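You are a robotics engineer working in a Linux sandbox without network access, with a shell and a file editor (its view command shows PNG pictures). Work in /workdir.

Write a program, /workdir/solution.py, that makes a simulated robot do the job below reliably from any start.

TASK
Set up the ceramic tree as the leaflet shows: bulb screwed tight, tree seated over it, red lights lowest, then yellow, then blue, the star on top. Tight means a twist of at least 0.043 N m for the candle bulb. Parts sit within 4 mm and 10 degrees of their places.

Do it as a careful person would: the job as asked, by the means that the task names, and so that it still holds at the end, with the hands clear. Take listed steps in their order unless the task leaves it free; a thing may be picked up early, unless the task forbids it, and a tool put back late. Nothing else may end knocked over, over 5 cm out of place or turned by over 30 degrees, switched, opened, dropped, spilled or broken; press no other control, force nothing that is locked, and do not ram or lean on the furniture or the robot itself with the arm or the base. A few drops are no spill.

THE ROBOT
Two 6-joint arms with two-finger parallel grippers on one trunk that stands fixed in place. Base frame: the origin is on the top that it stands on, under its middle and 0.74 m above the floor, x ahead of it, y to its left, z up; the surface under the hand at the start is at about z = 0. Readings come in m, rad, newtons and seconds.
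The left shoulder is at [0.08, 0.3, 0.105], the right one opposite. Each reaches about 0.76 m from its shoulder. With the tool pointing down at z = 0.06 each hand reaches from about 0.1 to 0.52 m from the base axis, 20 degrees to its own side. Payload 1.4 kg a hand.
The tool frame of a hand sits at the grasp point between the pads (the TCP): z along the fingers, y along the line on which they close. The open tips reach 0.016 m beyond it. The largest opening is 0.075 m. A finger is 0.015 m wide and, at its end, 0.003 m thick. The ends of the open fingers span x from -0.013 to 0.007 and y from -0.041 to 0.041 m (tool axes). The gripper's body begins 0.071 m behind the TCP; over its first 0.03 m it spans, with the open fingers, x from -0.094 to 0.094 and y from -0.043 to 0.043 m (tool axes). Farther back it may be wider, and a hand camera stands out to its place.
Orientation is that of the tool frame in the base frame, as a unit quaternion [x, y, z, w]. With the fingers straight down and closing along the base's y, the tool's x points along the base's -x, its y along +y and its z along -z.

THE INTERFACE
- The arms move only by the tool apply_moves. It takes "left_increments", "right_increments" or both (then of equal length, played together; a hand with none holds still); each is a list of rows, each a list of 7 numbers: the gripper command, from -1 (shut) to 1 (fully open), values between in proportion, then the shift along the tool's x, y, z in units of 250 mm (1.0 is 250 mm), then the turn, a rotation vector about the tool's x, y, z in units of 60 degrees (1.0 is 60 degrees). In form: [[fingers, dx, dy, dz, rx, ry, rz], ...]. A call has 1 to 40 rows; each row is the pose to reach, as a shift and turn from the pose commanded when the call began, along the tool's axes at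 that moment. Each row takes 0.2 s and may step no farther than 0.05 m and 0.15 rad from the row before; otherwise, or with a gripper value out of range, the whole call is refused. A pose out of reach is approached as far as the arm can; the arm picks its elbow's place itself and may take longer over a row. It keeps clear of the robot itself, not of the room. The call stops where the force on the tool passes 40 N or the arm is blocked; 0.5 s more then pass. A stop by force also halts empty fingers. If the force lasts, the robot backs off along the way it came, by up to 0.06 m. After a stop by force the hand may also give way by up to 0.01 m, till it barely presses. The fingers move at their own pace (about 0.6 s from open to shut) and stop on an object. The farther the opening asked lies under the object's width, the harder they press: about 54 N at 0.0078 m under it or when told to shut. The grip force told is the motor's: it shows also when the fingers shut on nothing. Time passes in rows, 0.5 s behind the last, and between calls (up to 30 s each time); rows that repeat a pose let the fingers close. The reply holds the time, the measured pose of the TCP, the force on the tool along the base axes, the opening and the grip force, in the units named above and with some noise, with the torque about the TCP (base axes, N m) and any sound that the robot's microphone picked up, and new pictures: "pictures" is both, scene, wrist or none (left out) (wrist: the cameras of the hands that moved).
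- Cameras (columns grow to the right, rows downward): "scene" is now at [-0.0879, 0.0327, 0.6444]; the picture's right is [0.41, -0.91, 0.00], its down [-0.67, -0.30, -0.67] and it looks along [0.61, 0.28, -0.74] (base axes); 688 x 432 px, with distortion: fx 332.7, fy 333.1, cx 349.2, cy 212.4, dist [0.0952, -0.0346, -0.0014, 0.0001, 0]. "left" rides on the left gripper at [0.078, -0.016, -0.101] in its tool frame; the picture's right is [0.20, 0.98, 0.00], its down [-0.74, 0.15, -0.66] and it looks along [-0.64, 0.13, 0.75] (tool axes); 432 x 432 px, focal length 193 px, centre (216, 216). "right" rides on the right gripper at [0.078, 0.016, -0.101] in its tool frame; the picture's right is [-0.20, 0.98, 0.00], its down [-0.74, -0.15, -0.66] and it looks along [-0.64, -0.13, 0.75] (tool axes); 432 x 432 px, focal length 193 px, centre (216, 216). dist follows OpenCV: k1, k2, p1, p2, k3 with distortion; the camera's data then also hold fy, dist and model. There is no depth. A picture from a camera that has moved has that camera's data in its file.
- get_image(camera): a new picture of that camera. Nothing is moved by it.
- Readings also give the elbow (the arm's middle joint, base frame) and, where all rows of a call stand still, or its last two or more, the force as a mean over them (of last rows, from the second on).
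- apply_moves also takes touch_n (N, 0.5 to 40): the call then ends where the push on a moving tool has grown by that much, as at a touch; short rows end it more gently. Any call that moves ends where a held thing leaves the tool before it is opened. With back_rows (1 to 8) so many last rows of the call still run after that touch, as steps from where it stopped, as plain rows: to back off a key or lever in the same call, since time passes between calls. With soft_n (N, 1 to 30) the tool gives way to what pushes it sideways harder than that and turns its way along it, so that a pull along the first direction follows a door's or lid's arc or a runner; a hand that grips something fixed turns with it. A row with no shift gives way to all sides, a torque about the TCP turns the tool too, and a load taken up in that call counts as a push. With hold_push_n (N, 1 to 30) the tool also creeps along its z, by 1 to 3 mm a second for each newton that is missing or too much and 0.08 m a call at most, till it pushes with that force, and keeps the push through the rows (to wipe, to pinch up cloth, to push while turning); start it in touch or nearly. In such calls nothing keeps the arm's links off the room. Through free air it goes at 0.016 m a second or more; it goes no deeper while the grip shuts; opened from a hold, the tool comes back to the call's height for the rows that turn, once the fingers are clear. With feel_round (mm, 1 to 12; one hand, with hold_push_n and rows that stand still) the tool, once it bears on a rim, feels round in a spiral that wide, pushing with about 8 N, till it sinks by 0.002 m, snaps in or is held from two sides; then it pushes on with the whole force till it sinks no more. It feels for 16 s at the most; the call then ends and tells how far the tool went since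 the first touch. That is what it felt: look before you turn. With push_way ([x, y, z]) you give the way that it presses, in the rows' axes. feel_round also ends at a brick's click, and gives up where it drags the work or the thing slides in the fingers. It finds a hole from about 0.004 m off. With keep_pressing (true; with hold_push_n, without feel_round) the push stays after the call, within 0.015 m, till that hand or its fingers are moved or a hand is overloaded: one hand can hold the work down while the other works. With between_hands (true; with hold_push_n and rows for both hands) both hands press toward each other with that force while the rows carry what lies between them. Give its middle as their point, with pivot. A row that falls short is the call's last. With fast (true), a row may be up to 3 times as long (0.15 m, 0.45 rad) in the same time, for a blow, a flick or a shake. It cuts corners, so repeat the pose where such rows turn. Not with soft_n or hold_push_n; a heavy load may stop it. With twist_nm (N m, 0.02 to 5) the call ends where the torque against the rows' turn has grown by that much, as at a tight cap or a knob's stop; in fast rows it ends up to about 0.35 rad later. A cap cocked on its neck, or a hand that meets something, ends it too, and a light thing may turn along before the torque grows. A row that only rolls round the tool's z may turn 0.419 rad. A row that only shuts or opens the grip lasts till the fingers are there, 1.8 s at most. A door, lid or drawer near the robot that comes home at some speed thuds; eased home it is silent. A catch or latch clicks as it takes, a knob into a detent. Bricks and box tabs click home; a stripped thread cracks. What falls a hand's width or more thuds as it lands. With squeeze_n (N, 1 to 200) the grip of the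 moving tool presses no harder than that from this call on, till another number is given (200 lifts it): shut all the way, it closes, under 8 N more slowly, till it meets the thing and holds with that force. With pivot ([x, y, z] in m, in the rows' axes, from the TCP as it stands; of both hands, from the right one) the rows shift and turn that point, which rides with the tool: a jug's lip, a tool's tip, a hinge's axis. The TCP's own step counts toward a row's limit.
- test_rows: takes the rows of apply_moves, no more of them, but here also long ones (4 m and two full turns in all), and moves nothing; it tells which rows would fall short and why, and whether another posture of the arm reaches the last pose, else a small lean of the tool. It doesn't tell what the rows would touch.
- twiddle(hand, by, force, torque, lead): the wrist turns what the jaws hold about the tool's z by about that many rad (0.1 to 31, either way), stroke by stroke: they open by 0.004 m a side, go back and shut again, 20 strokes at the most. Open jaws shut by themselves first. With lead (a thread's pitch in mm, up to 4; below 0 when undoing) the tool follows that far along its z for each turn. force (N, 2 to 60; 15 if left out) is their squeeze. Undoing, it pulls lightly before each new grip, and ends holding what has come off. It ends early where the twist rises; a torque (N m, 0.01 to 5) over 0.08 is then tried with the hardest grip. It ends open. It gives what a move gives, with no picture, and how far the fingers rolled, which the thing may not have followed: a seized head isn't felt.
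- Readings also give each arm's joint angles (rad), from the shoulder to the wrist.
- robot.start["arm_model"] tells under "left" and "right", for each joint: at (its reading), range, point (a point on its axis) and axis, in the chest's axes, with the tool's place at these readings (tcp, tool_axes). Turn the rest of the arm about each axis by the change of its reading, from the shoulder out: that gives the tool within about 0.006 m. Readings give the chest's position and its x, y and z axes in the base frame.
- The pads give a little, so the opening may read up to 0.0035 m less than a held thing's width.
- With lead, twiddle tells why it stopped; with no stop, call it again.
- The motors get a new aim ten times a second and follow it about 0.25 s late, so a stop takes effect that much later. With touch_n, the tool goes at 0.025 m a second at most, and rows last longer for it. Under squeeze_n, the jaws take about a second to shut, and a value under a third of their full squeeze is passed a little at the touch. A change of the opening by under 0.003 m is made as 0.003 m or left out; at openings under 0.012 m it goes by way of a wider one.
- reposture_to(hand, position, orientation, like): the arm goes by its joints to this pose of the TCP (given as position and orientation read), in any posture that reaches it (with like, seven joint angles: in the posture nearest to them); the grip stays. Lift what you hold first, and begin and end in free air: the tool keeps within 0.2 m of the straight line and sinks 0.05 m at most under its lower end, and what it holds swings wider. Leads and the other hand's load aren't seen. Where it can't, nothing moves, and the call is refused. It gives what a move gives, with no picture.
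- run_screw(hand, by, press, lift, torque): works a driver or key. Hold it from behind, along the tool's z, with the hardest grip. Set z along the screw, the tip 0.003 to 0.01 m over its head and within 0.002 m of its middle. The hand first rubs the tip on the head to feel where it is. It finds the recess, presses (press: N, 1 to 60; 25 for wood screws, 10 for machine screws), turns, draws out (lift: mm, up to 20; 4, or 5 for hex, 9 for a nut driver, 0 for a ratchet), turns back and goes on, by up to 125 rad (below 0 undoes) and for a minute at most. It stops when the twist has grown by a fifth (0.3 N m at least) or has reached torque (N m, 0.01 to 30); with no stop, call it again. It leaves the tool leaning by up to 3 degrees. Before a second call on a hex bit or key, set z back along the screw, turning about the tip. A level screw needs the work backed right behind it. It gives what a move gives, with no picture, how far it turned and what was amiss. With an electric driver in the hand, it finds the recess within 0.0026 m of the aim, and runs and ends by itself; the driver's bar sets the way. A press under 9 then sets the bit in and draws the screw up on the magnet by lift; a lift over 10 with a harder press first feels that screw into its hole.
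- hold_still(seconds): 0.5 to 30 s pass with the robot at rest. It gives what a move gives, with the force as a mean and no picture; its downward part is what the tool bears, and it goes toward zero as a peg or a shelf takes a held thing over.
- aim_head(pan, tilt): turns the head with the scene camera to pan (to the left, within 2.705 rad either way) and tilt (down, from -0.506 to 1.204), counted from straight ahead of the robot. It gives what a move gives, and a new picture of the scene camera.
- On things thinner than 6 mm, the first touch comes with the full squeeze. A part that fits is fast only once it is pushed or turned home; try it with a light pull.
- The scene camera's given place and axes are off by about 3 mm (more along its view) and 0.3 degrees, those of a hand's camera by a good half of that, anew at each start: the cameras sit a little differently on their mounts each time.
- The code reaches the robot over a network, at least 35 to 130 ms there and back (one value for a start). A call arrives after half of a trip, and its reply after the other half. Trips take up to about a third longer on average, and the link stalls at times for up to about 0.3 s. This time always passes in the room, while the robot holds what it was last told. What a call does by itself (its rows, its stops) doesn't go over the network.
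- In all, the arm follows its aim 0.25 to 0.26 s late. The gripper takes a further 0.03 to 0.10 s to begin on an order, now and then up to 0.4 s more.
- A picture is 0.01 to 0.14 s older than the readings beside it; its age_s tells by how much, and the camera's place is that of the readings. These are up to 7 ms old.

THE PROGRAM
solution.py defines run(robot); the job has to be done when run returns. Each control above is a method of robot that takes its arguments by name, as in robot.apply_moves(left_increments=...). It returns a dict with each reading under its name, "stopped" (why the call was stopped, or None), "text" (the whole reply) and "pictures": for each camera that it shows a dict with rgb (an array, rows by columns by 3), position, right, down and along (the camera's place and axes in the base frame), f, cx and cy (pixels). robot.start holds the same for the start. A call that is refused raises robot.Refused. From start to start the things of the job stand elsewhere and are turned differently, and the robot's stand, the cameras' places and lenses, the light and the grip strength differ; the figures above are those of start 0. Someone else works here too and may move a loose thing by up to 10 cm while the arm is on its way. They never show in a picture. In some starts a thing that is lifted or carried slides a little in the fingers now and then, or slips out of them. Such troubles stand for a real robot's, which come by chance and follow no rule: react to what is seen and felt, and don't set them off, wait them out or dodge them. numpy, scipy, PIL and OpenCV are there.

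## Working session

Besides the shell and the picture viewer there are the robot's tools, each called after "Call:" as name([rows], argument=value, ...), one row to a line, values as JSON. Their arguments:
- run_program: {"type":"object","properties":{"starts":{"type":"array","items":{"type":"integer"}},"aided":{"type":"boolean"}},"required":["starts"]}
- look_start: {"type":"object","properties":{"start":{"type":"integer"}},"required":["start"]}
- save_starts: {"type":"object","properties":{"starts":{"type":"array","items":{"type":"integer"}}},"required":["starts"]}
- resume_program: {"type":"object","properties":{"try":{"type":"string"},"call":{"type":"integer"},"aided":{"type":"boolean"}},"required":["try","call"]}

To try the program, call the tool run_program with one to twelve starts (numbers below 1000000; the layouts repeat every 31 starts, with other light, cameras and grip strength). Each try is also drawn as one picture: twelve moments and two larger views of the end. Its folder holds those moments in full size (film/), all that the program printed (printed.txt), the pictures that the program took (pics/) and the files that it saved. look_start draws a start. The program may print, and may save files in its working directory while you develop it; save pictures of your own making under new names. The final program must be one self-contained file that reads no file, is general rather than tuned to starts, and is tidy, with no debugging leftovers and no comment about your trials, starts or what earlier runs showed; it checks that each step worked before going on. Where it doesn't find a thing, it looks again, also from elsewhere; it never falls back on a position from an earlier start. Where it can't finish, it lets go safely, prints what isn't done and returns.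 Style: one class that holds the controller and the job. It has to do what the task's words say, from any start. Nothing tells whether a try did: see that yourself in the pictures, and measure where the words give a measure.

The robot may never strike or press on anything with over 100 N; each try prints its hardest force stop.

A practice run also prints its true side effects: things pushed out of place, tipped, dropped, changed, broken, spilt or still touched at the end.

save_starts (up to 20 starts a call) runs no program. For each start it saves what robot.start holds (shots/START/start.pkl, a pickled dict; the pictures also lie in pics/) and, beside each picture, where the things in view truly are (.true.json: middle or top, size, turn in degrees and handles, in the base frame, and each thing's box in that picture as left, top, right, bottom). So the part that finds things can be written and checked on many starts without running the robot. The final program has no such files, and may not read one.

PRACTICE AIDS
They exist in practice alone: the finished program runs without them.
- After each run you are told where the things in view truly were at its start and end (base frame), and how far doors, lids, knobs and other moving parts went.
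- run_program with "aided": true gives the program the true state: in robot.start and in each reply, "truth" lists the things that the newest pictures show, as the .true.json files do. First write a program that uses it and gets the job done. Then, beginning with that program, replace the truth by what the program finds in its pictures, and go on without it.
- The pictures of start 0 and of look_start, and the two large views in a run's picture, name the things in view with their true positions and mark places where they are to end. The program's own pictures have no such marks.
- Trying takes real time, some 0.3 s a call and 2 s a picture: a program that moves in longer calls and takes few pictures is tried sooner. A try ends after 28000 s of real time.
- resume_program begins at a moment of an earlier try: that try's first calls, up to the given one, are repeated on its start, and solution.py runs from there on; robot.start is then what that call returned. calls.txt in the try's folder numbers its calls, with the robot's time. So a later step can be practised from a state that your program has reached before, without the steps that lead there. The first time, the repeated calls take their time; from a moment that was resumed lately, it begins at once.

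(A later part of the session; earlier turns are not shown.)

```bash
cd /workdir; cat src/f_motion.py
```

```text
    # ------------------------------------------------------------ moving the arm

    def joints_for(self, T, margin=0.0):
        """The readings at which the tool truly has this pose; None if it is out of reach."""
        q = self.q
        for _ in range(3):
            q = solve(T @ inv(self.place('tool', q)) @ forward(q), -0.05)
            if q is None:
                return None
        return q if joint_room(q) >= margin else None

    def drive(self, commands, **options):
        """Sends joint commands to the arm as rows."""
        corners = np.clip([self.command, *commands], *JOINT_RANGE.T)
        commands = joint_path(corners, 0.03) + [corners[-1]]
        for first in range(0, len(commands), 40):
            start, batch = forward(self.command), commands[first:first + 40]
            rows = [np.r_[2 * self.opening / FULL_OPENING - 1,
                          between(start, forward(q)) / ROW_UNITS].tolist() for q in batch]
            self.call('apply_moves', left_increments=rows, **options)
            self.command = batch[-1]
            if self.reply['stopped']:
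                self.command, self.bias = self.q, np.zeros(6)
                raise RuntimeError(f"the arm stopped: {self.reply['stopped']}")

    def glide_right(self, T):
        """Moves the right hand, shut, along a straight line."""
        steps = np.linspace(0, between(self.right_command, T) / ROW_UNITS, 21)[1:]
        self.call('apply_moves', right_increments=[[-1, *row] for row in steps.tolist()])
        self.right_command = right_pose(self.reply) if self.reply['stopped'] else T
        if self.reply['stopped']:
            raise RuntimeError(f"the right arm stopped: {self.reply['stopped']}")

    def follow(self, path, free=True):
        """Leads the joints along a path, commanding beyond it by what the soft joints give.

        In free air, part of what is missing at the end is added to the commands that follow.
        Gives the distance by which the tool misses the path's end.
        """
        self.renew_play(1 - math.exp(-np.abs(np.diff([self.q, *path], axis=0)).sum() / 0.8))
        J = jacobian(path[-1])
        lead = self.bias + self.load @ J / JOINT_STIFFNESS
        self.drive(path + np.linspace(self.command - self.q, lead, len(path) + 1)[1:])
        missing = path[-1] - self.q
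        distance = np.linalg.norm(J @ missing)
        if free:
            self.bias = (self.bias + 0.6 * missing / max(1, distance / 0.01)).clip(-0.12, 0.12)
        return distance

    def glide(self, T, pace=0.01, free=True):
        """Moves the tool along a straight line."""
        here = self.place('tool')
        change = between(here, T)
        count = 4 + int(max(np.linalg.norm(change[:3]), 0.15 * np.linalg.norm(change[3:])) / pace)
        path = [self.joints_for(here @ twist(change * (i + 1) / count)) for i in range(count)]
        if path[-1] is None:
            raise RuntimeError('a pose is out of reach')
        self.follow([q for q in path if q is not None], free)

    def press(self, force):
        """Leans on what the tool touches with a light force."""
        self.load = self.load + force
        self.follow([self.q] * 4, free=False)
        self.load = self.load - force

    def lower(self, distance):
        """Lowers the tool by up to a distance, until what it holds comes to rest."""
        start = self.place('tool')
        for depth in np.linspace(0, distance, 2 + int(abs(distance) / 0.01)):
            self.glide(shifted(start, -depth * UP), free=False)
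            if self.spot('tool')[2] > start[2, 3] - depth + 0.012:
                return

    def miss(self, T):
        return np.linalg.norm((self.spot('tool') - T[:3, 3]) * [1, 1, 0.5])

    def settle(self, T, tolerance):
        """Glides to a pose until the tool is there or something holds it back."""
        for count in range(7):
            self.glide(T)
            if self.miss(T) < tolerance or count and self.miss(T) > 8 * MM:
                return

    def obstacles(self, ignored=()):
        """The pillars of the things that stand about, and the leaflet's pose."""
        ignored = ['leaflet', *ignored, *self.riders('tool')]
        stack = [moved(self.place(name), np.array(PILLARS[KIND[name]]) * MM)
                 for name in self.things() if name not in ignored]
        leaflet = self.place('leaflet') if 'leaflet' in self.parent else pose(p=-UP)
        return np.vstack([np.zeros((0, 4)), *stack]), leaflet

    def balls(self):
        """Balls that fill the hand and the part in it."""
        held = [moved(self.local[name], np.array([(0, 0, 3, 3), (0, 0, 16, 7)]) * MM)
                for name in self.riders('tool')]
        return np.vstack([hand_balls(max(self.reply['left_grip_width'], self.opening)), *held])

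    def route_to(self, goal):
        """The shortest of some raised paths to the joint angles that keeps clear of the things."""
        if goal is None:
            raise RuntimeError('a pose is out of reach')
        balls, obstacles = self.balls(), self.obstacles()
        lifts = [np.array([0, -shoulder, elbow, 0, 0, 0]) for shoulder, elbow
                 in ((0, 0), (0.1, 0), (0.25, 0.25), (0.3, 0.1), (0.55, 0.35), (0.65, 0.15))]
        best = -1, None
        for one, two in sorted(itertools.product(lifts, lifts), key=lambda v: -v[0][1] - v[1][1]):
            corners = np.clip([self.q, self.q + one, goal + two, goal], *JOINT_RANGE.T)
            corners = corners[[True, one.any(), two.any(), True]]
            tools = [self.place('tool', q) for q in [self.q, *joint_path(corners, 5 * MM)]]
            gaps = np.array([clearance(moved(T, balls), obstacles) for T in tools])
            points = np.array(tools)[:, :3, 3]
            wanted = np.minimum(*(gaps[i] + 0.2 * np.linalg.norm(points - points[i], axis=1)
                                  for i in (0, -1))).clip(None, 0.025)
            best = max(best, ((gaps - wanted).min(), corners), key=lambda option: option[0])
            if best[0] > -2 * MM:
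                break
        path = joint_path(best[1], 0.025)
        return joint_path([self.q, path[0]], 0.01) + path[1:]

    def travel(self, goal, toward=None):
        """Moves through free air to the joint angles.

        The tree is tall enough to be hit if it has been moved, so the last stretch toward it goes
        in short legs, with a look if the hand is pushed aside or the tree stands without its foot.
        """
        path = self.route_to(goal)
        if toward != 'tree':
            self.follow(path)
            return
        place, first = self.spot('tree'), max(len(path) - 4, 1)
        for end in range(first, len(path) + 1):
            pushed = self.follow(path[:end] if end == first else [path[end - 1]] * 2) > 8 * MM
            if pushed or end == first or 'tree' not in self.seats:
                if False in self.glance('tree') or level_distance(self.spot('tree'), place) > 0.012:
                    self.follow(path[:end][:-4:-1])
                    raise RuntimeError('the tree has moved')

    def rate(self, T, balls, obstacles, hover=0.05):
        """How well the hand gets to a pose, as a clearance in mm; below 0 it doesn't."""
        rating = 8
        for U in (T, withdrawn(T, hover)):
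            q = self.joints_for(U)
            if q is None:
                return -99
            rating = min(rating, clearance(moved(U, balls), obstacles) / MM + 1,
                         (joint_room(q) - 0.06) * 60)
        return rating

    def choose(self, poses, opening, ignored=()):
        """The one of some tool poses that leaves the hand most room: its rating and the pose.

        Steep and straight poses are preferred; after setbacks, other good ones get their turn.
        """
        balls = np.vstack([hand_balls(opening), hand_balls(opening / 2)])
        obstacles, options = self.obstacles(ignored), []
        for T in poses:
            rating = self.rate(T, balls, obstacles)
            turn = abs(wrap(bearing(T[:3, 2]) - outward(T[:3, 3])))
            change = (rating > 3) * self.setbacks * self.chance.random()
            options.append((rating - 1.2 * turn - 7 * T[2, 2] + 2 * change, rating, T))
        return max(options, key=lambda option: option[0])[1:]

    def span(self, point, pitch, opening, ignored):
        """The lowest and highest azimuth between which the hand can swing about a point."""
        balls, obstacles = hand_balls(opening), self.obstacles(ignored)

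        def free(azimuth):
            return self.rate(aim(point, azimuth, pitch), balls, obstacles, 0.035) > 2

        return [[outward(point), *itertools.takewhile(
            free, outward(point) + side * np.arange(0, 61, 5) * DEG)][-1] for side in (-1, 1)]

    def close_in(self, name, grasp, opening, stops=(0.05, 0.02, 0)):
        """Brings the open hand to a grasp, which moves with the thing as the pictures show it."""
        self.opening = opening
        host, start = self.parent[name] or name, self.place(name)
        grasp = inv(self.place(host)) @ grasp
        self.travel(self.joints_for(withdrawn(self.place(host) @ grasp, stops[0])), host)
        for distance in stops:
            tolerance = 0.8 * MM + distance / 12
            for _ in range(3):
                self.settle(withdrawn(self.place(host) @ grasp, distance), tolerance)
                self.look(host, also={name} - {host})
                change = inv(start) @ self.place(name)
                if np.linalg.norm(change[:2, 3]) > 0.025 or tilt_of(change) > 10 * DEG:
                    raise RuntimeError(f'the {name} has moved or leans')
                if self.miss(withdrawn(self.place(host) @ grasp, distance)) < 2 * tolerance:
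                    break

    def shut(self, name, squeeze=200):
        """Shuts the fingers and checks that they stop at the thing's width."""
        self.opening, self.free_bias = 0, self.bias
        self.drive([self.command] * 3, squeeze_n=squeeze)
        self.check_grip(name)

    def check_grip(self, name):
        if abs(self.reply['left_grip_width'] - GRIP_WIDTH[KIND.get(name, name)]) > 3.5 * MM:
            raise RuntimeError(f'the {name} is not in the grip')

    def let_go(self, opening):
        """Takes all push out of the arm, then opens the fingers."""
        self.load, self.bias = np.zeros(3), self.free_bias
        self.follow([self.q] * 3, free=False)
        self.opening = opening
        self.drive([self.command] * 3)

    def back_off(self, distance=0.05):
        for part in (1, 0.7, 0.4):
            T = withdrawn(self.place('tool'), distance * part)
            if self.joints_for(T) is not None:
                return self.glide(T, 0.006)

    def drag(self, name, route):
        """Slides the gripped thing over the table along a route."""
        grip = self.place('tool')
        height = grip[2, 3] - self.spot(name)[2] + self.footing(name)[2, 3]
        turn = -outward(grip[:3, 3])
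        for goal in route:
            for _ in range(10):
                way = (goal - self.spot(name)) * [1, 1, 0]
                if np.linalg.norm(way) < 7 * MM:
                    break
                before = self.spot('tool')
                point = before + unit(way) * min(np.linalg.norm(way), 0.04)
                point[2] = height
                self.load = 1.5 * unit(way) + UP
                self.glide(pose(rz(turn + outward(point)) @ grip[:3, :3], point), 0.005)
                shift = (self.spot('tool') - before) * [1, 1, 0]
                self.local[name] = shifted(self.local[name], shift)
                self.loosen(name, spread(4, 4, 0.3, 0.5, 0.5, 6))
                self.look(name)
        self.let_go(self.reply['left_grip_width'] + 0.02)
        self.back_off()
        self.stand(name)

    def stand(self, name):
        """Looks at a thing that has been let go and stands on the table."""
        T = self.place(name)
        T = pose(rz(yaw_of(T)), T[:3, 3] * [1, 1, 0])
        self.assume(name, None, T @ self.footing(name), ON_TABLE)
        self.look(name)
```

```bash
cd /workdir; sed -n 1,420p src/g_job.py
```

```text
    # ------------------------------------------------------------ the steps

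    def room(self, points, name):
        """How far the foot or the tree would stay from all else, standing at these points."""
        gaps = distances(points * [1, 1, 0], self.obstacles([name, *self.riders(name)]))
        radius = 0.068 if name == 'foot' else 0.08
        return np.minimum(gaps, TABLE_LEFT + 0.02 - points[..., 1]) - radius

    def barred(self):
        """Whether the leaflet stands across the place where the arm works."""
        return distances(WORKPLACE, self.obstacles(KIND)) < 0.07

    def at_leaflet(self, side, gap, depth=0.0):
        """The tool pose with its fingers beside the leaflet's left (-1) or right (1) edge."""
        T = self.place('leaflet')
        point = apply(T, (side * (0.217 + gap), depth - 0.005, 0.135))
        return aim(point, yaw_of(T) + 90 * DEG, 35 * DEG)

    def track_leaflet(self):
        self.loosen('leaflet', ON_TABLE + PROPPED_UP)
        if not self.seek(self.picture('scene'), 'leaflet'):
            raise RuntimeError('the leaflet is not found')

    def shove_leaflet(self, side, glide, goal):
        """Pushes the leaflet by one of its edges until its middle is abreast of a point."""
        way, T = unit((goal - self.spot('leaflet')) * [1, 1, 0]), self.at_leaflet(side, 0)
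        for depth in (-0.06, 0):
            glide(self.at_leaflet(side, 0.025, depth))
        while (distance := min((goal - self.spot('leaflet')) @ way, 0.05)) > 8 * MM:
            if level_distance(T[:3, 3], self.at_leaflet(side, 0)[:3, 3]) > 0.045:
                raise RuntimeError('the leaflet does not slide as it should')
            T = shifted(T, distance * way)
            glide(T)
            self.local['leaflet'] = shifted(self.local['leaflet'], distance * way)
            self.track_leaflet()
        glide(shifted(T, -0.03 * way - 0.05 * T[:3, 2]))

    def clear_leaflet(self):
        """Slides the leaflet to the right, after nudging its left end back from the board."""
        self.homes.setdefault('leaflet', self.place('leaflet'))
        self.glide_right(RIGHT_TUCKED)
        self.opening = 0
        self.travel(self.joints_for(self.at_leaflet(-1, -0.03, -0.06)))
        for depth in (0, -0.04):
            self.glide(self.at_leaflet(-1, -0.03, depth), 0.005)
        self.track_leaflet()
        start, way = self.spot('leaflet'), heading(yaw_of(self.place('leaflet')) + 5 * DEG)
        self.shove_leaflet(-1, self.glide, start + way * (LEAFLET_ASIDE - start[1]) / way[1])
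        self.opening = FULL_OPENING
        self.survey()

    def return_leaflet(self):
        """Slides the leaflet back to its place, with the right hand."""
        home = self.homes['leaflet'][:3, 3]
        self.shove_leaflet(1, self.glide_right, home)
        self.glide_right(RIGHT_TUCKED)
        self.track_leaflet()
        if level_distance(self.spot('leaflet'), home) > 0.045:
            raise RuntimeError('the leaflet is not back in its place')
        del self.homes['leaflet']

    def fetch_foot(self):
        """Slides the foot by its socket to where the hand can work all round it."""
        start = self.spot('foot')
        spots = start + np.mgrid[-20:6, -10:31, :1].reshape(3, -1).T * 0.01
        spots = spots[self.room(spots, 'foot') > 0.02]
        costs = [abs(reach_of(p) - 0.47) + 0.1 * level_distance(p, start) for p in spots]
        least = min(self.room(start, 'foot') - 2 * MM, 0.008)
        routes = ([(start + goal) / 2 + bend * np.cross(unit(goal - start + 1e-9), UP), goal]
                  for goal in spots[np.argsort(costs)] for bend in (0, 0.02, -0.02, 0.04, 0.06))
        route = next((route for route in routes if self.room(
            np.linspace([start, route[0]], route, 10), 'foot').min() > least), None)
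        if route and reach_of(route[-1]) < reach_of(start) - 0.015:
            rating, grasp = self.choose(around(start + 0.058 * UP, (48, 42, 36, 30)), 0.045,
                                        ['foot'])
            if rating < 0:
                raise RuntimeError('the hand cannot get at the foot')
            self.close_in('foot', grasp, 0.045)
            self.shut('foot')
            self.drag('foot', route)
        if reach_of(self.spot('foot')) > 0.56:
            raise RuntimeError('the foot is still too far away')

    def cup_grasps(self, colour, height, pitches):
        """The grasps of a ring of the tree's cups that are within reach, each with a cost.

        Square and steep ones cost less; so does a bent elbow, as the stretched arm sways.
        """
        tree, balls = self.place('tree'), hand_balls(0.03)
        obstacles = self.obstacles(['tree', *self.riders('tree')])
        for cup, turn, pitch in itertools.product(CUPS[colour], range(-20, 21, 10), pitches):
            out = tree[:3, :3] @ unit(cup[:3, 3] * [1, 1, 0])
            azimuth = outward(tree[:3, 3]) + turn * DEG
            askew = abs(wrap(bearing(-out) - azimuth))
            offset = out + height * UP - (7 + 4 * askew) * heading(azimuth)
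            grasp = aim((tree @ cup)[:3, 3] + offset * MM, azimuth, pitch * DEG)
            if askew < 50 * DEG and self.rate(grasp, balls, obstacles) > 0:
                stretch = max(0.9 - self.joints_for(grasp)[2], 0)
                yield 20 * askew + abs(turn) / 5 - pitch / 2 + 150 * stretch ** 2, grasp

    def fetch_tree(self):
        """Slides the tree by one of its upper cups to where its neck is within reach."""
        for _ in range(4):
            start = self.spot('tree')
            if reach_of(start) < 0.695:
                return
            options, least = [], min(self.room(start, 'tree') - 2 * MM, 0.005)
            balls, obstacles = hand_balls(0.03), self.obstacles(['tree'])
            grasps = self.cup_grasps(BLUE, 5, (20, 14, 8, 2, -4))
            for (cost, grasp), slant in itertools.product(grasps, range(-72, 25, 24)):
                way = outward(start) + slant * DEG
                cost += 0.2 * abs(slant)
                for shift in np.arange(-0.02, -0.2, -0.02)[:, None] * heading(way):
                    room, reach = self.room(start + shift, 'tree'), reach_of(start + shift)
                    if room < least or self.rate(shifted(grasp, shift), balls, obstacles) < 3:
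                        break
                    cost += 4 * max(5 - room / MM, 0)
                    options.append((cost + max(reach, 0.68) / MM, grasp, start + shift))
                    if reach < 0.68:
                        break
            if not options:
                break
            _, grasp, goal = min(options, key=lambda option: option[0])
            self.close_in('tree', grasp, 0.03)
            self.shut('cup')
            self.drag('tree', [goal])
        raise RuntimeError('the tree is still too far away')

    def make_way(self):
        """Slides the finished tree by one of its lowest cups to behind the leaflet's place."""
        home, start = self.homes['leaflet'], self.spot('tree')
        back = heading(yaw_of(home) + math.pi / 2)
        distance = 0.2 - (start - home[:3, 3]) @ back
        if distance > 0.01:
            _, grasp = min(self.cup_grasps(RED, 11, (40, 34)), key=lambda option: option[0])
            self.close_in('tree', grasp, 0.03)
            self.shut('cup')
            self.drag('tree', [start + distance * back])

    def pick(self, name, grasp):
        """Draws a part out of the hole in which it stands."""
        host = self.parent[name]
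        self.close_in(name, grasp, OPENING[KIND[name]])
        self.shut(name, 15 if name == 'bulb' else 45)
        self.loosen(name, self.in_grip(name, spread(0.2, 0.4, 0.2, 1.5, 0.5, 1.5)))
        self.glance(host, name)
        self.attach(name, 'tool')
        self.loosen(name, self.in_grip(name, spread(0.2, 0.2, 0.2, 1, 0.7, 1)))
        self.glide(shifted(self.place('tool'), 0.02 * UP), 0.003)
        self.glide(shifted(self.place('tool'), 0.04 * UP))
        self.check_grip(name)
        self.glance(host, name)

    def holding(self, name, like, point):
        """The tool's pose, much like the given one, that holds a thing upright at a point."""
        T = upright(like @ self.local[name])
        return pose(T[:3, :3], point) @ inv(self.local[name])

    def plan_holding(self, name, host, seat, turns=range(-85, 86, 5)):
        """The best way to hold the part in the hand into a seat: its rating and the tool's pose."""
        point = (self.place(host) @ seat)[:3, 3]
        poses = [self.holding(name, T, point) for T in around(point, [50], turns=turns)]
        return self.choose(poses, GRIP_WIDTH[KIND[name]] + 7 * MM)

    def insert(self, name, host, seat, like):
        """Lowers the held part into a hole of its host, until its tip is well inside.

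        It aims a little short, as the wrist gives way forward but hardly backward.
        """
        along = heading(bearing(like[:3, 2]))

        def mouth(nudge):
            return (self.place(host) @ seat)[:3, 3] + (CUP_DEPTH * UP + nudge * along) * MM

        def goal(height, nudge):
            return self.holding(name, like, mouth(nudge) + height * MM * UP)

        def sunk():
            return (mouth(0) - self.spot(name))[2] / MM

        def look():
            self.check_grip(name)
            self.loosen(name, self.in_grip(name, spread(0.1, 0.05, 0.1, 0.2, 0.3, 0.2)))
            self.look(host, name)

        def hover(height, nudge, tolerance):
            for _ in range(3):
                self.settle(goal(height, nudge), 0.7 * tolerance * MM)
                look()
                if level_distance(self.spot(name), mouth(nudge)) < tolerance * MM:
                    return

        self.travel(self.joints_for(goal(24, 0)), host)
        hover(14, -1, 3)
        for nudge in (-0.8, -2.3, 0.7, -3.8, 2.2, 4):
            hover(3, nudge, 0.8)
            self.free_bias = self.bias
            for depth, enough in ((5.5, 3), (10.5, 6)):
                self.glide(goal(-depth, nudge), 2 * MM, free=False)
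                if sunk() < enough:
                    self.press(-2 * UP)
                if sunk() < 3:
                    break
            look()
            if sunk() > 5.5 and level_distance(self.spot(name), mouth(0)) < 6 * MM:
                return
            self.glide(shifted(self.place('tool'), (sunk() + 6) * MM * UP), 3 * MM)
        raise RuntimeError(f'the {name} does not go in')

    def plan_screwing(self):
        """The pitch at which the hand swings farthest about the bulb, and that swing's ends."""
        point = self.spot('foot') + 0.076 * UP
        return max(((pitch, *self.span(point, pitch * DEG, 0.036, ['foot', 'bulb']))
                    for pitch in (58, 54, 50, 46)),
                   key=lambda plan: (plan[2] - plan[1]) / DEG + 3 * plan[0])

    def set_bulb(self):
        """Takes the bulb from the board and sets it into the socket."""
        if self.parent['bulb'] != 'tool':
            self.fetch_foot()
            self.fetch_tree()
            grasps = around(self.spot('bulb') + 0.032 * UP, self.plan_screwing()[:1])
            self.pick('bulb', self.choose(grasps, OPENING[GLASS], ['bulb'])[1])
        seat = shifted(BULB_SEAT, 3.5 * MM * UP)
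        self.insert('bulb', 'foot', seat, self.plan_holding('bulb', 'foot', seat)[1])
        self.assume('bulb', 'foot', shifted(BULB_SEAT, BULB_THREAD * UP), IN_HOLE)

    def screw_bulb(self):
        """Swings the hand round the bulb, stroke by stroke, until it is down and resists."""
        pitch, low, high = self.plan_screwing()

        def grasp(azimuth, push=0.0):
            return aim(self.spot('bulb') + (0.032 - push) * UP, azimuth, pitch * DEG)

        def down():
            return self.local['bulb'][2, 3] < BULB_SEAT[2, 3] + 1.2 * MM

        def tight():
            return down() and len(twists) > 2 and np.mean(twists[-3:]) > TIGHT_READING

        twists, squeeze = [], 15
        if self.opening:
            self.close_in('foot', grasp(high), 0.036, (0.035, 0))
        for _ in range(20):
            if self.opening:
                self.settle(grasp(high), MM)
                self.shut('bulb', squeeze)
            for azimuth in np.linspace(bearing(self.place('tool')[:3, 2]), low, 5)[1:]:
                self.glide(grasp(azimuth, 2 * MM), free=False)
                twists.append(self.reply['left_torque'][2])
                if tight():
                    break
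            self.let_go(0.036)
            self.loosen('foot', spread(1, 1, 0, 0, 0, 12 if max(twists) > TIGHT_READING else 2))
            self.loosen('bulb', spread(0, 0, 1, 0, 0, 0))
            self.settle(grasp(high), 2 * MM)
            self.look('foot', 'bulb')
            if tight():
                self.seats['bulb'] = BULB_SEAT
                self.back_off(0.06)
                self.glance('foot')
                return
            if down():
                squeeze = min(squeeze + 3, 27)
        raise RuntimeError('the bulb does not get tight')

    def detour(self, start):
        """The shift of the middle of the tree's way to the foot that clears the leaflet."""
        way, parts = self.spot('foot') - start, np.linspace(0.2, 0.8, 4)[:, None]
        line, leaflet = start + way * parts + 0.11 * UP, self.obstacles(KIND)
        bends = np.outer((0, 0.02, -0.02, 0.04, -0.04), np.cross(unit(way + 1e-9), UP))
        return max(bends, key=lambda bend: min(
            distances(line + bend * np.sin(math.pi * parts), leaflet).min(), 0.095))

    def grip_tree(self):
        """Grips the tree by its neck, so that it can be carried to the foot, and bears it."""
        self.fetch_tree()
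        start, end = self.spot('tree'), self.spot('foot')
        turn = wrap(yaw_of(self.place('foot')) - yaw_of(self.place('tree')), 90 * DEG)
        balls, obstacles = hand_balls(0.045), self.obstacles(['tree'])
        options = []
        for pitch, side in itertools.product((20, 15, 10), range(-30, 31, 5)):
            azimuth = outward(start) + side * DEG
            poses = [aim(start + (end - start) * part + (0.174 + height) * UP,
                         azimuth + turn * part, pitch * DEG)
                     for part, height in ((0, 0), (0.3, 0.11), (1, 0.11))]
            rating = min(self.rate(T, balls, obstacles, 0.02) for T in poses)
            options.append((rating + 0.2 * pitch - 0.05 * abs(side), poses[0]))
        self.close_in('tree', max(options, key=lambda option: option[0])[1], 0.045)
        self.shut('tree')
        self.attach('tree', 'tool')
        self.load = TREE_WEIGHT * UP
        self.follow([self.q] * 8, free=False)
        self.loosen('play', spread(2, 1, 2, 0.5, 0.5, 0.5))

    def seat_tree(self):
        """Lowers the tree over the bulb, and turns it to and fro till it sinks onto the foot."""
        if self.parent['tree'] != 'tool':
            self.grip_tree()
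        start = self.spot('tree') * [1, 1, 0]
        turn = wrap(yaw_of(self.place('foot')) - yaw_of(self.place('tree')), 90 * DEG)
        bend = self.detour(start)

        def goal(part, height, wiggle=0):
            tree, foot = self.place('tree'), self.place('foot')
            yaw = yaw_of(foot) - turn * (1 - part)
            yaw = yaw_of(tree) + wrap(yaw - yaw_of(tree), 90 * DEG) + wiggle * DEG
            point = start + (foot[:3, 3] - start) * part + bend * math.sin(math.pi * part)
            return pose(rz(yaw), point + height * UP) @ inv(self.local['tree'])

        def look():
            self.check_grip('tree')
            self.loosen('tree', self.in_grip('tree', spread(0.5, 0.2, 0.5, 0.5, 2, 0.5)))
            self.glance('tree')
            view = self.picture('scene')
            if self.see(view, 'foot') is False:
                self.seek(view, 'foot')
            self.see(view, 'tree')

        def seated():
            return self.spot('tree')[2] < TREE_SEAT[2, 3] + 3.5 * MM

        stages = [(1, 0.05), (1, 0.045)]
        if level_distance(start, self.spot('foot')) > 0.012 or self.spot('tree')[2] > 0.07:
            stages[:0] = (0.3, 0.11), (0.65, 0.11), (1, 0.11), (1, 0.105), (1, 0.07)
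        if self.spot('tree')[2] < 0.02:
            stages[:0] = (0, 0.02), (0.1, 0.06)
        self.load = TREE_WEIGHT * UP
        for part, height in stages:
            self.settle(goal(part, height), (1 if part == 1 else 4) * MM)
            look()
        self.glide(goal(1, 0.022), 3 * MM, free=False)
        self.load = np.zeros(3)
        for wiggle in (0, 5, -5, 10, -10, 18, -18, 30, -30, 0):
            self.glide(goal(1, 0.022, wiggle), 3 * MM, free=False)
            look()
            if seated():
                break
        self.let_go(0.05)
        self.attach('tree', None)
        self.loosen('tree', spread(2, 2, 3, 1, 1, 2))
        self.loosen('foot', spread(2, 2, 0, 0, 0, 2))
        self.back_off()
        self.look('tree')
        self.travel(PARKED)
        for camera in ('scene', 'left'):
            self.glance('tree', 'foot', camera=camera)
        if not seated() or level_distance(self.spot('tree'), self.spot('foot')) > 6 * MM:
            raise RuntimeError('the tree does not sit on its foot')
        self.seats['tree'], self.homes['tree'] = TREE_SEAT, self.spot('tree')
        self.assume('foot', 'tree', inv(TREE_SEAT), IN_HOLE)

    def turn_tree(self, angle):
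        """Turns the tree, with its foot, on the table by one swing of the hand about its neck."""
        neck = self.spot('tree') + 0.176 * UP
        first, last = self.span(neck, 25 * DEG, 0.045, ['tree'])[::1 if angle > 0 else -1]
        self.close_in('tree', aim(neck, first, 25 * DEG), 0.045, (0.035, 0))
        self.shut('tree')
        start, neck = yaw_of(self.place('tree')), self.spot('tool')
        homeward = (self.homes['tree'] - self.spot('tree')).clip(-6 * MM, 6 * MM) * [1, 1, 0]
        for azimuth in np.linspace(first, last, 5)[1:]:
            neck = neck + homeward / 4
            self.glide(aim(neck, azimuth, 25 * DEG))
            self.local['tree'] = self.local['tree'] @ pose(rz(0.15 * (last - first)))
            self.loosen('tree', spread(3, 3, 0.3, 0.5, 0.5, 6))
            self.look('tree')
            if abs(wrap(yaw_of(self.place('tree')) - start)) > abs(angle) - 8 * DEG:
                break
        self.let_go(0.045)
        self.back_off()
        self.stand('tree')

    def free_cups(self, colour):
        return [cup for cup in CUPS[colour]
                if not any(np.array_equal(cup, seat) for seat in self.seats.values())]

    def plan_light(self, colour):
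        """The light and grasp that leave the hand most room, also at a cup, and their rating."""
        waiting = [name for name in PARTS[colour] if name not in self.seats]
        waiting = [name for name in waiting if self.parent[name] == 'tree'] or waiting
        cups = [(self.place('tree') @ cup)[:3, 3] + 0.029 * UP for cup in self.free_cups(colour)]
        plans = []
        for pitch in (54, 50, 46, 42):
            limit = max(self.choose(around(cup, [pitch], 2 * MM), 0.018)[0] for cup in cups)
            for name in waiting:
                grasps = around(self.spot(name) + 0.028 * UP, [pitch], 2 * MM)
                rating, grasp = self.choose(grasps, OPENING[colour], [name])
                if self.parent[name] == 'tree':
                    limit = rating
                plans.append((min(rating, limit) + 0.01 * rating, name, grasp))
        return max(plans, key=lambda plan: plan[0])

    def pick_light(self, colour):
        """Turns the tree until an empty cup is within reach, and takes a light for it."""
        for _ in range(4):
            rating, name, grasp = self.plan_light(colour)
            if rating > min(self.setbacks, 2):
                self.pick(name, grasp)
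                return
            tree = self.place('tree')
            angles = np.array([wrap(bearing(-tree[:3, :3] @ cup[:3, 3]) - outward(tree[:3, 3]))
                               for cup in self.free_cups(colour)])
            limit = (55 if colour == RED else 80) * DEG
            if np.abs(angles).max() < limit + 10 * DEG:
                limit = 0
            self.turn_tree(min((-side * ((side * angles % (2 * math.pi)).max() - limit)
                                for side in (-1, 1)), key=abs))
        raise RuntimeError('no empty cup comes within reach')

    def set_light(self, colour):
        """Sets one more light of this colour into its ring of cups."""
        if not self.riders('tool'):
            self.pick_light(colour)
        name = self.riders('tool')[0]
        rating, like, cup = max(((*self.plan_holding(name, 'tree', cup), cup)
                                 for cup in self.free_cups(colour)), key=lambda plan: plan[0])
        self.set_part(name, cup, rating, like)

    def set_part(self, name, seat, rating, like):
        """Sets the held part into the tree, or back into the board if its grip won't do."""
```

```bash
cd /workdir; sed -n 420,580p src/g_job.py
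```

```text
        """Sets the held part into the tree, or back into the board if its grip won't do."""
        if rating < -2:
            self.put_back(name)
            raise RuntimeError(f'the {name} needs a new grip')
        self.insert(name, 'tree', seat, like)
        self.leave(name, 'tree', seat)
        self.seats[name] = seat

    def put_back(self, name):
        self.insert(name, 'board', HOLES[name], self.plan_holding(name, 'board', HOLES[name])[1])
        self.leave(name, 'board', HOLES[name])

    def straighten(self, name):
        """Takes out a light that leans in the board and sets it back upright."""
        T = self.place(name)
        grasps = around(T[:3, 3] + 0.029 * UP, range(46, 71, 4), 2 * MM)
        self.pick(name, self.choose(T @ inv(upright(T)) @ grasps, OPENING[KIND[name]], [name])[1])
        self.put_back(name)

    def leave(self, name, host, seat):
        """Lets a part drop home in its hole, and sees that it has."""
        yaw = yaw_of(inv(self.place(host)) @ self.place(name))
        self.let_go(max(GRIP_WIDTH[KIND[name]] + 7 * MM, 0.018))
        self.assume(name, host, seat @ pose(rz(yaw)), spread(0.4, 0.4, 2, 2.5, 2.5, 4))
        self.back_off(0.05 if name == 'star' else 0.035)
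        if not all(self.glance(host, name)):
            self.back_off(0.035)
            self.look(host, name)
        if self.local[name][2, 3] > seat[2, 3] + 3 * MM:
            raise RuntimeError(f'the {name} has not dropped home')

    def set_star(self):
        """Takes the star by its faces and sets it on top, in line with two yellow lights."""
        top = self.spot('tree') + 0.213 * UP
        line = wrap(yaw_of(self.place('tree')) - outward(top), math.pi / 2) / DEG
        if self.parent['star'] != 'tool':
            middle = self.spot('star') + 0.036 * UP
            face = wrap(yaw_of(self.place('star')) - outward(middle), math.pi) / DEG
            plans = []
            for pitch, askew in itertools.product((42, 38, 34, 30), range(-30, 31, 10)):
                one, grasp = self.choose(around(middle, [pitch], turns=[face + askew]),
                                         OPENING[ORANGE], ['star'])
                two, _ = self.choose(around(top, [pitch], turns=[line]), 0.02, ['star'])
                plans.append((min(one, two) - 0.1 * abs(askew), grasp))
            self.pick('star', max(plans, key=lambda plan: plan[0])[1])
        plan = self.plan_holding('star', 'tree', STAR_SEAT, [line - 90, line, line + 90])
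        self.set_part('star', STAR_SEAT, *plan)

    # ------------------------------------------------------------ the whole job

    def undone(self):
        return ([name for name in ORDER if name not in self.seats]
                + ['last look'] * (not self.inspected) + ['leaflet'] * ('leaflet' in self.homes))

    def inspect(self):
        """Looks with the hand clear, through both cameras, whether all parts are still on."""
        self.travel(PARKED)
        views = [self.picture(camera) for camera in ('scene', 'left')]
        if not any([self.see(view, 'tree') for view in views]):
            raise RuntimeError('the tree is not seen where it should be')
        for name in ORDER[2:]:
            shown = [self.shows(view, name) for view in views]
            if False in shown and True not in shown:
                del self.seats[name], self.parent[name]
        self.inspected = all(name in self.seats for name in ORDER)

    def advance(self):
        """Does the next step of the job."""
        name = self.undone()[0]
        lost = [part for part in HOLES if part not in self.parent]
        if lost:
            raise RuntimeError(f'the {lost[0]} is lost')
        if name == 'bulb' and self.barred():
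            self.clear_leaflet()
        elif name == 'bulb':
            if self.parent[name] != 'foot':
                self.set_bulb()
            self.screw_bulb()
        elif name == 'tree':
            self.seat_tree()
        elif name == 'star':
            self.set_star()
        elif name == 'last look':
            if 'leaflet' in self.homes:
                self.make_way()
            self.inspect()
        elif name == 'leaflet':
            self.return_leaflet()
        else:
            self.set_light(KIND[name])

    def recover(self):
        """Frees the hand after a setback and finds out anew where things are."""
        for name in self.riders('tool'):
            if self.opening or self.reply['left_grip_width'] < 3 * MM:
                del self.parent[name]
            elif name == 'tree':
                return
            else:
                self.glide(shifted(self.place('tool'), 0.015 * UP), 0.003)
        if not self.opening and not self.riders('tool'):
            self.let_go(self.reply['left_grip_width'] + 0.012)
        self.load, self.bias = np.zeros(3), np.zeros(6)
        self.back_off()
        self.seek(self.picture('scene'), 'tree')
        self.survey()
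        if self.setbacks % 2 == 0:
            for name in self.riders('tool'):
                self.put_back(name)
        for name in [] if self.riders('tool') else self.riders('board'):
            if KIND[name] in CUPS and tilt_of(self.local[name]) > 9 * DEG:
                self.straighten(name)

    def wind_up(self):
        """Puts down what is still in the hand and takes the arm out of the way."""
        for name in self.riders('tool'):
            if name in HOLES:
                with contextlib.suppress(RuntimeError):
                    self.put_back(name)
        for name in self.riders('tool'):
            with contextlib.suppress(RuntimeError):
                self.lower(self.spot(name)[2])
        with contextlib.suppress(RuntimeError):
            if not self.opening:
                self.let_go(self.reply['left_grip_width'] + 0.02)
                self.back_off()
            self.travel(PARKED)

    def work(self):
        """Goes through the job, trying a step again after a setback."""
        prepare = self.survey
        while self.undone() and self.setbacks < MOST_SETBACKS:
            try:
                if prepare:
                    prepare()
                self.advance()
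                prepare, self.setbacks = None, 0
            except (RuntimeError, ValueError) as setback:
                print(f'Setback: {setback}.')
                prepare = self.recover
                self.setbacks += 1
        if self.undone():
            self.wind_up()
            print(f"Not done: {', '.join(self.undone())}.")
        else:
            print('The tree is set up.')


def run(robot):
    job = TreeJob(robot)
    job.find_camera()
    job.work()
```

```bash
cd /workdir; cat src/a_geom.py; cat dev/fn.sh; cat dev/all.py; cat build.py
```

```text
"""Sets up the ceramic tree: bulb, tree, red, yellow and blue lights, star.

The left arm does the work; the right one only slides the leaflet back where that had to be moved.
The things are found by fitting meshes to the edges in the pictures; a Kalman filter turns these
fits into the places of the things and into the errors of the arm's own readings. Lengths are in
metres, except for the shapes, which are in millimetres.
"""
import contextlib
import itertools
import math
from types import SimpleNamespace

import cv2
import numpy as np
from scipy.spatial.transform import Rotation

MM = 0.001
DEG = math.pi / 180
UP = np.array([0.0, 0.0, 1.0])


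# ---------------------------------------------------------------- poses

def unit(v):
    return np.asarray(v, float) / np.linalg.norm(v)


def rot(v):
    return cv2.Rodrigues(np.array(v, float).reshape(3, 1))[0]


def rotvec(R):
    return Rotation.from_matrix(R).as_rotvec()


def rx(a):
    c, s = math.cos(a), math.sin(a)
    return np.array([[1, 0, 0], [0, c, -s], [0, s, c]])


def ry(a):
    c, s = math.cos(a), math.sin(a)
    return np.array([[c, 0, s], [0, 1, 0], [-s, 0, c]])


def rz(a):
    c, s = math.cos(a), math.sin(a)
    return np.array([[c, -s, 0], [s, c, 0], [0, 0, 1]])


def pose(R=np.eye(3), p=(0, 0, 0)):
    T = np.eye(4)
    T[:3, :3], T[:3, 3] = R, p
    return T


def inv(T):
    return pose(T[:3, :3].T, -T[:3, :3].T @ T[:3, 3])


def apply(T, points):
    return np.asarray(points, float) @ T[:3, :3].T + T[:3, 3]


def shifted(T, shift):
    return pose(T[:3, :3], T[:3, 3] + shift)


def twist(v):
    """The pose given by a shift v[:3] and a turn v[3:]."""
    return pose(rot(v[3:]), v[:3])


def between(A, B):
    """The shift and turn, in the axes of A, that lead from A to B."""
    D = inv(A) @ B
    return np.r_[D[:3, 3], rotvec(D[:3, :3])]


def adjoint(T):
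    """Carries a small shift and turn from the frame T over to the frame in which T is given."""
    R = T[:3, :3]
    return np.block([[R, np.cross(T[:3, 3], R.T).T], [np.zeros((3, 3)), R]])


def upright(T):
    """The pose turned by the least angle that sets its z straight up."""
    axis = np.cross(T[:3, 2], UP)
    return pose(rot(axis * tilt_of(T) / max(np.linalg.norm(axis), 1e-9)) @ T[:3, :3], T[:3, 3])


def wrap(a, period=2 * math.pi):
    return (a + period / 2) % period - period / 2


def heading(a):
    return np.array([math.cos(a), math.sin(a), 0.0])


def bearing(v):
    return math.atan2(v[1], v[0])


def yaw_of(T):
    return bearing(T[:3, 0])


def tilt_of(T):
    return math.acos(np.clip(T[2, 2], -1, 1))


def level_distance(a, b):
    return math.hypot(a[0] - b[0], a[1] - b[1])


def spread(*sigmas):
    """Covariance of a pose from three shifts in mm and three turns in degrees."""
    return np.diag((np.array(sigmas) * np.repeat([MM, DEG], 3)) ** 2)


# ---------------------------------------------------------------- the left arm

ARM_BASE = np.array([0.06, 0.3, 0.105])
LINKS = np.array([[0.02, 0, 0], [0, 0, 0.264], [0.245, 0, 0.06], [0.074, 0, 0]])
WRIST_TO_TCP = np.array([0.044, 0, 0.1663])
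LEVEL_TOOL = ry(math.pi / 2)
JOINT_RANGE = np.array([[-2.583, 3.019], [-1.536, 2.059], [0.3, 3.054],
                        [-1.536, 1.536], [0.035, 3.107], [-2.059, 2.059]])
JOINT_STIFFNESS = np.array([80, 80, 80, 10, 10, 10])
ROW_UNITS = np.repeat([0.25, 60 * DEG], 3)
FULL_OPENING = 0.075


def aim(point, azimuth, pitch):
    """Tool pose with level jaws that points along the azimuth and down by the pitch."""
    return pose(rz(azimuth) @ ry(pitch) @ LEVEL_TOOL, point)


def link_steps(q):
    """The six links, each at its joint, and the tool, each in the frame of the one before."""
    turns = ry(q[1]), ry(q[2] - math.pi / 2), ry(q[3]), rz(q[4] - math.pi / 2)
    return [pose(rz(-q[0]), ARM_BASE), *map(pose, turns, LINKS), pose(rx(-q[5]) @ LEVEL_TOOL),
            pose(p=WRIST_TO_TCP)]


def link_frames(q):
    return list(itertools.accumulate(link_steps(q), np.matmul))


def forward(q):
    return link_frames(q)[-1]


def solve(T, margin=0.0):
    """Joint angles for a tool pose; None if it is out of reach or within margin of a limit."""
    wrist = T[:3, 3] - T[:3, :3] @ WRIST_TO_TCP - ARM_BASE
    yaw = bearing(wrist)
    R = rz(-yaw) @ T[:3, :3]
    side = math.asin(min(1, max(-1, R[1, 2])))
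    pitch = math.atan2(-R[2, 2], R[0, 2])
    roll = rz(-side) @ ry(-pitch) @ R @ LEVEL_TOOL.T
    out = math.hypot(*wrist[:2]) - LINKS[0, 0] - LINKS[3, 0] * math.cos(pitch)
    high = wrist[2] + LINKS[3, 0] * math.sin(pitch)
    upper, fore = LINKS[1, 2], math.hypot(LINKS[2, 0], LINKS[2, 2])
    cosine = (out ** 2 + high ** 2 - upper ** 2 - fore ** 2) / (2 * upper * fore)
    if abs(cosine) >= 1:
        return None
    bend = math.acos(cosine)
    shoulder = math.atan2(out, high) - math.atan2(fore * math.sin(bend), upper + fore * cosine)
    elbow = bend + math.atan2(LINKS[2, 2], LINKS[2, 0])
    q = np.array([-yaw, shoulder, elbow, pitch - shoulder - elbow + math.pi / 2,
                  side + math.pi / 2, -math.atan2(roll[2, 1], roll[1, 1])])
    return q if joint_room(q) >= margin else None


def joint_room(q):
    return min((q - JOINT_RANGE[:, 0]).min(), (JOINT_RANGE[:, 1] - q).min())


def jacobian(q):
    """How the TCP moves with each joint."""
    frames = np.array(link_frames(q))
    axes = [-frames[0, :3, 2], *frames[1:4, :3, 1], frames[4, :3, 2], -frames[5, :3, 2]]
    return np.cross(axes, frames[6, :3, 3] - frames[:6, :3, 3]).T


def joint_path(corners, pace):
    """Joint angles along straight lines between the corners, about a pace of the tool apart."""
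    path = []
    for a, b in zip(corners, corners[1:]):
        tools = [forward(q) for q in np.linspace(a, b, 5)]
        steps = np.array([between(A, B) for A, B in zip(tools, tools[1:])])
        length = 4 * (np.linalg.norm(steps.reshape(4, 2, 3), axis=2) * [1, 0.25]).max()
        path += list(np.linspace(a, b, 2 + int(length / pace))[1:])
    return path


def right_pose(reply):
    """The pose of the right tool, as it is read."""
    return pose(Rotation.from_quat(reply['right_orientation']).as_matrix(), reply['right_position'])


def withdrawn(T, distance):
    """A tool pose drawn up and a little back."""
    return shifted(T, distance * (0.9 * UP - 0.4 * heading(bearing(T[:3, 2]))))


def reach_of(point):
    return level_distance(point, ARM_BASE)


def outward(point):
    """The azimuth in which the arm stretches to reach the point."""
    return bearing(point - ARM_BASE)


def around(point, pitches, short=0.0, turns=range(-85, 86, 5)):
    """Tool poses that stop just short of a point, at pitches and turns from outward in degrees."""
    return [aim(point - short * heading(azimuth), azimuth, pitch * DEG)
            for pitch in pitches for azimuth in outward(point) + np.array(turns) * DEG]
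trc () 
{ 
    awk -v a=$2 -v b=$3 '$1>=a && $1<=b' runs/$1/trace.txt | sed 's/ \+/ /g; s/bias.*//' | cut -c1-150
}
tilts () { python3 - "$@" <<'P'
import sys
exec(open('/workdir/dev/all.py').read())
R=runlog(sys.argv[1]); last={}
for n,(c,k,r) in enumerate(R['log'],1+R['first']):
    if not int(sys.argv[2])<=n<=int(sys.argv[3]): continue
    o=['%s %s y%d t%d'%(x['name'].split()[-1],[round(1000*v) for v in x['centre']],x['yaw'],x['tilt']) for x in r.get('truth') or [] if x['name'] in('tree leaflet','tree foot','peg light board') or x['tilt']>3]
    o=[x for x in o if x not in last]; last.update(dict.fromkeys(o))
    if o: print(n,*o,sep=' | ')
P
}
import sys,pickle,json,os,glob,time,zlib,subprocess
exec(open('/workdir/dev/shape.py').read())
subprocess.run(['/workdir/build.py','lib'])
exec(compile(open('/workdir/my/final.py').read(),'/workdir/my/final.py','exec'))
def shot(s):
    r=pickle.load(open(f'/workdir/shots/{s}/start.pkl','rb')); t=json.load(open(f'/workdir/shots/{s}/pics/000_scene.true.json'))
    r['truth']=[v for v in t.values() if isinstance(v,list) and v and isinstance(v[0],dict)][0]; return r
_logs={}
def runlog(run):
    if run not in _logs: _logs[run]=pickle.load(open(glob.glob(f'/workdir/runs/{run}')[0]+'/log.pkl','rb'))
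    return _logs[run]
def reply(run,n):
    L=runlog(run); r={'right_orientation':[0,1,0,0],'right_position':[0.3,-0.3,0.1],**L['log'][n-1-L['first']][2]}
    r['pictures']={c:{**p,'rgb':cv2.imdecode(p['rgb'],1)[...,::-1].copy()} for c,p in r['pictures'].items()}; return r
def moment(run,n):
    """job and view as they were when picture n came"""
    while not reply(run,n)['pictures']: n+=1
    r=reply(run,n); j=TreeJob(SimpleNamespace(start=r)); vars(j).update(pickle.loads(zlib.decompress(r['state']))); j.doubt=j.doubt.astype(float)
    return j,j.picture(list(r['pictures'])[0])
#!/usr/bin/env python3
# build.py final | build.py dev [script] [run call]
import sys,glob,pickle,zlib,base64
parts=[open(f).read() for f in sorted(glob.glob('/workdir/src/*.py'))]
src=''
for p in parts:
    p=p.strip('\n')
    src+=('' if not src else '\n\n' if p.startswith('    ') else '\n\n\n')+p
src+='\n'
open('/workdir/my/final.py','w').write(src)
if sys.argv[1]=='dev':
    script=sys.argv[2] if len(sys.argv)>2 else 's.work()'
    state,first='',0
    if len(sys.argv)>3:
        first=int(sys.argv[4]); state=base64.b64encode(zlib.compress(pickle.load(open(f'/workdir/runs/{sys.argv[3]}/log.pkl','rb'))['snaps'][first])).decode()
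    src+=open('/workdir/dev/wrap.py').read()+f'SCRIPT={script!r}\nFIRST={first}\nSTATE={state!r}\n'
if sys.argv[1]!='lib': open('/workdir/solution.py','w').write(src)
```

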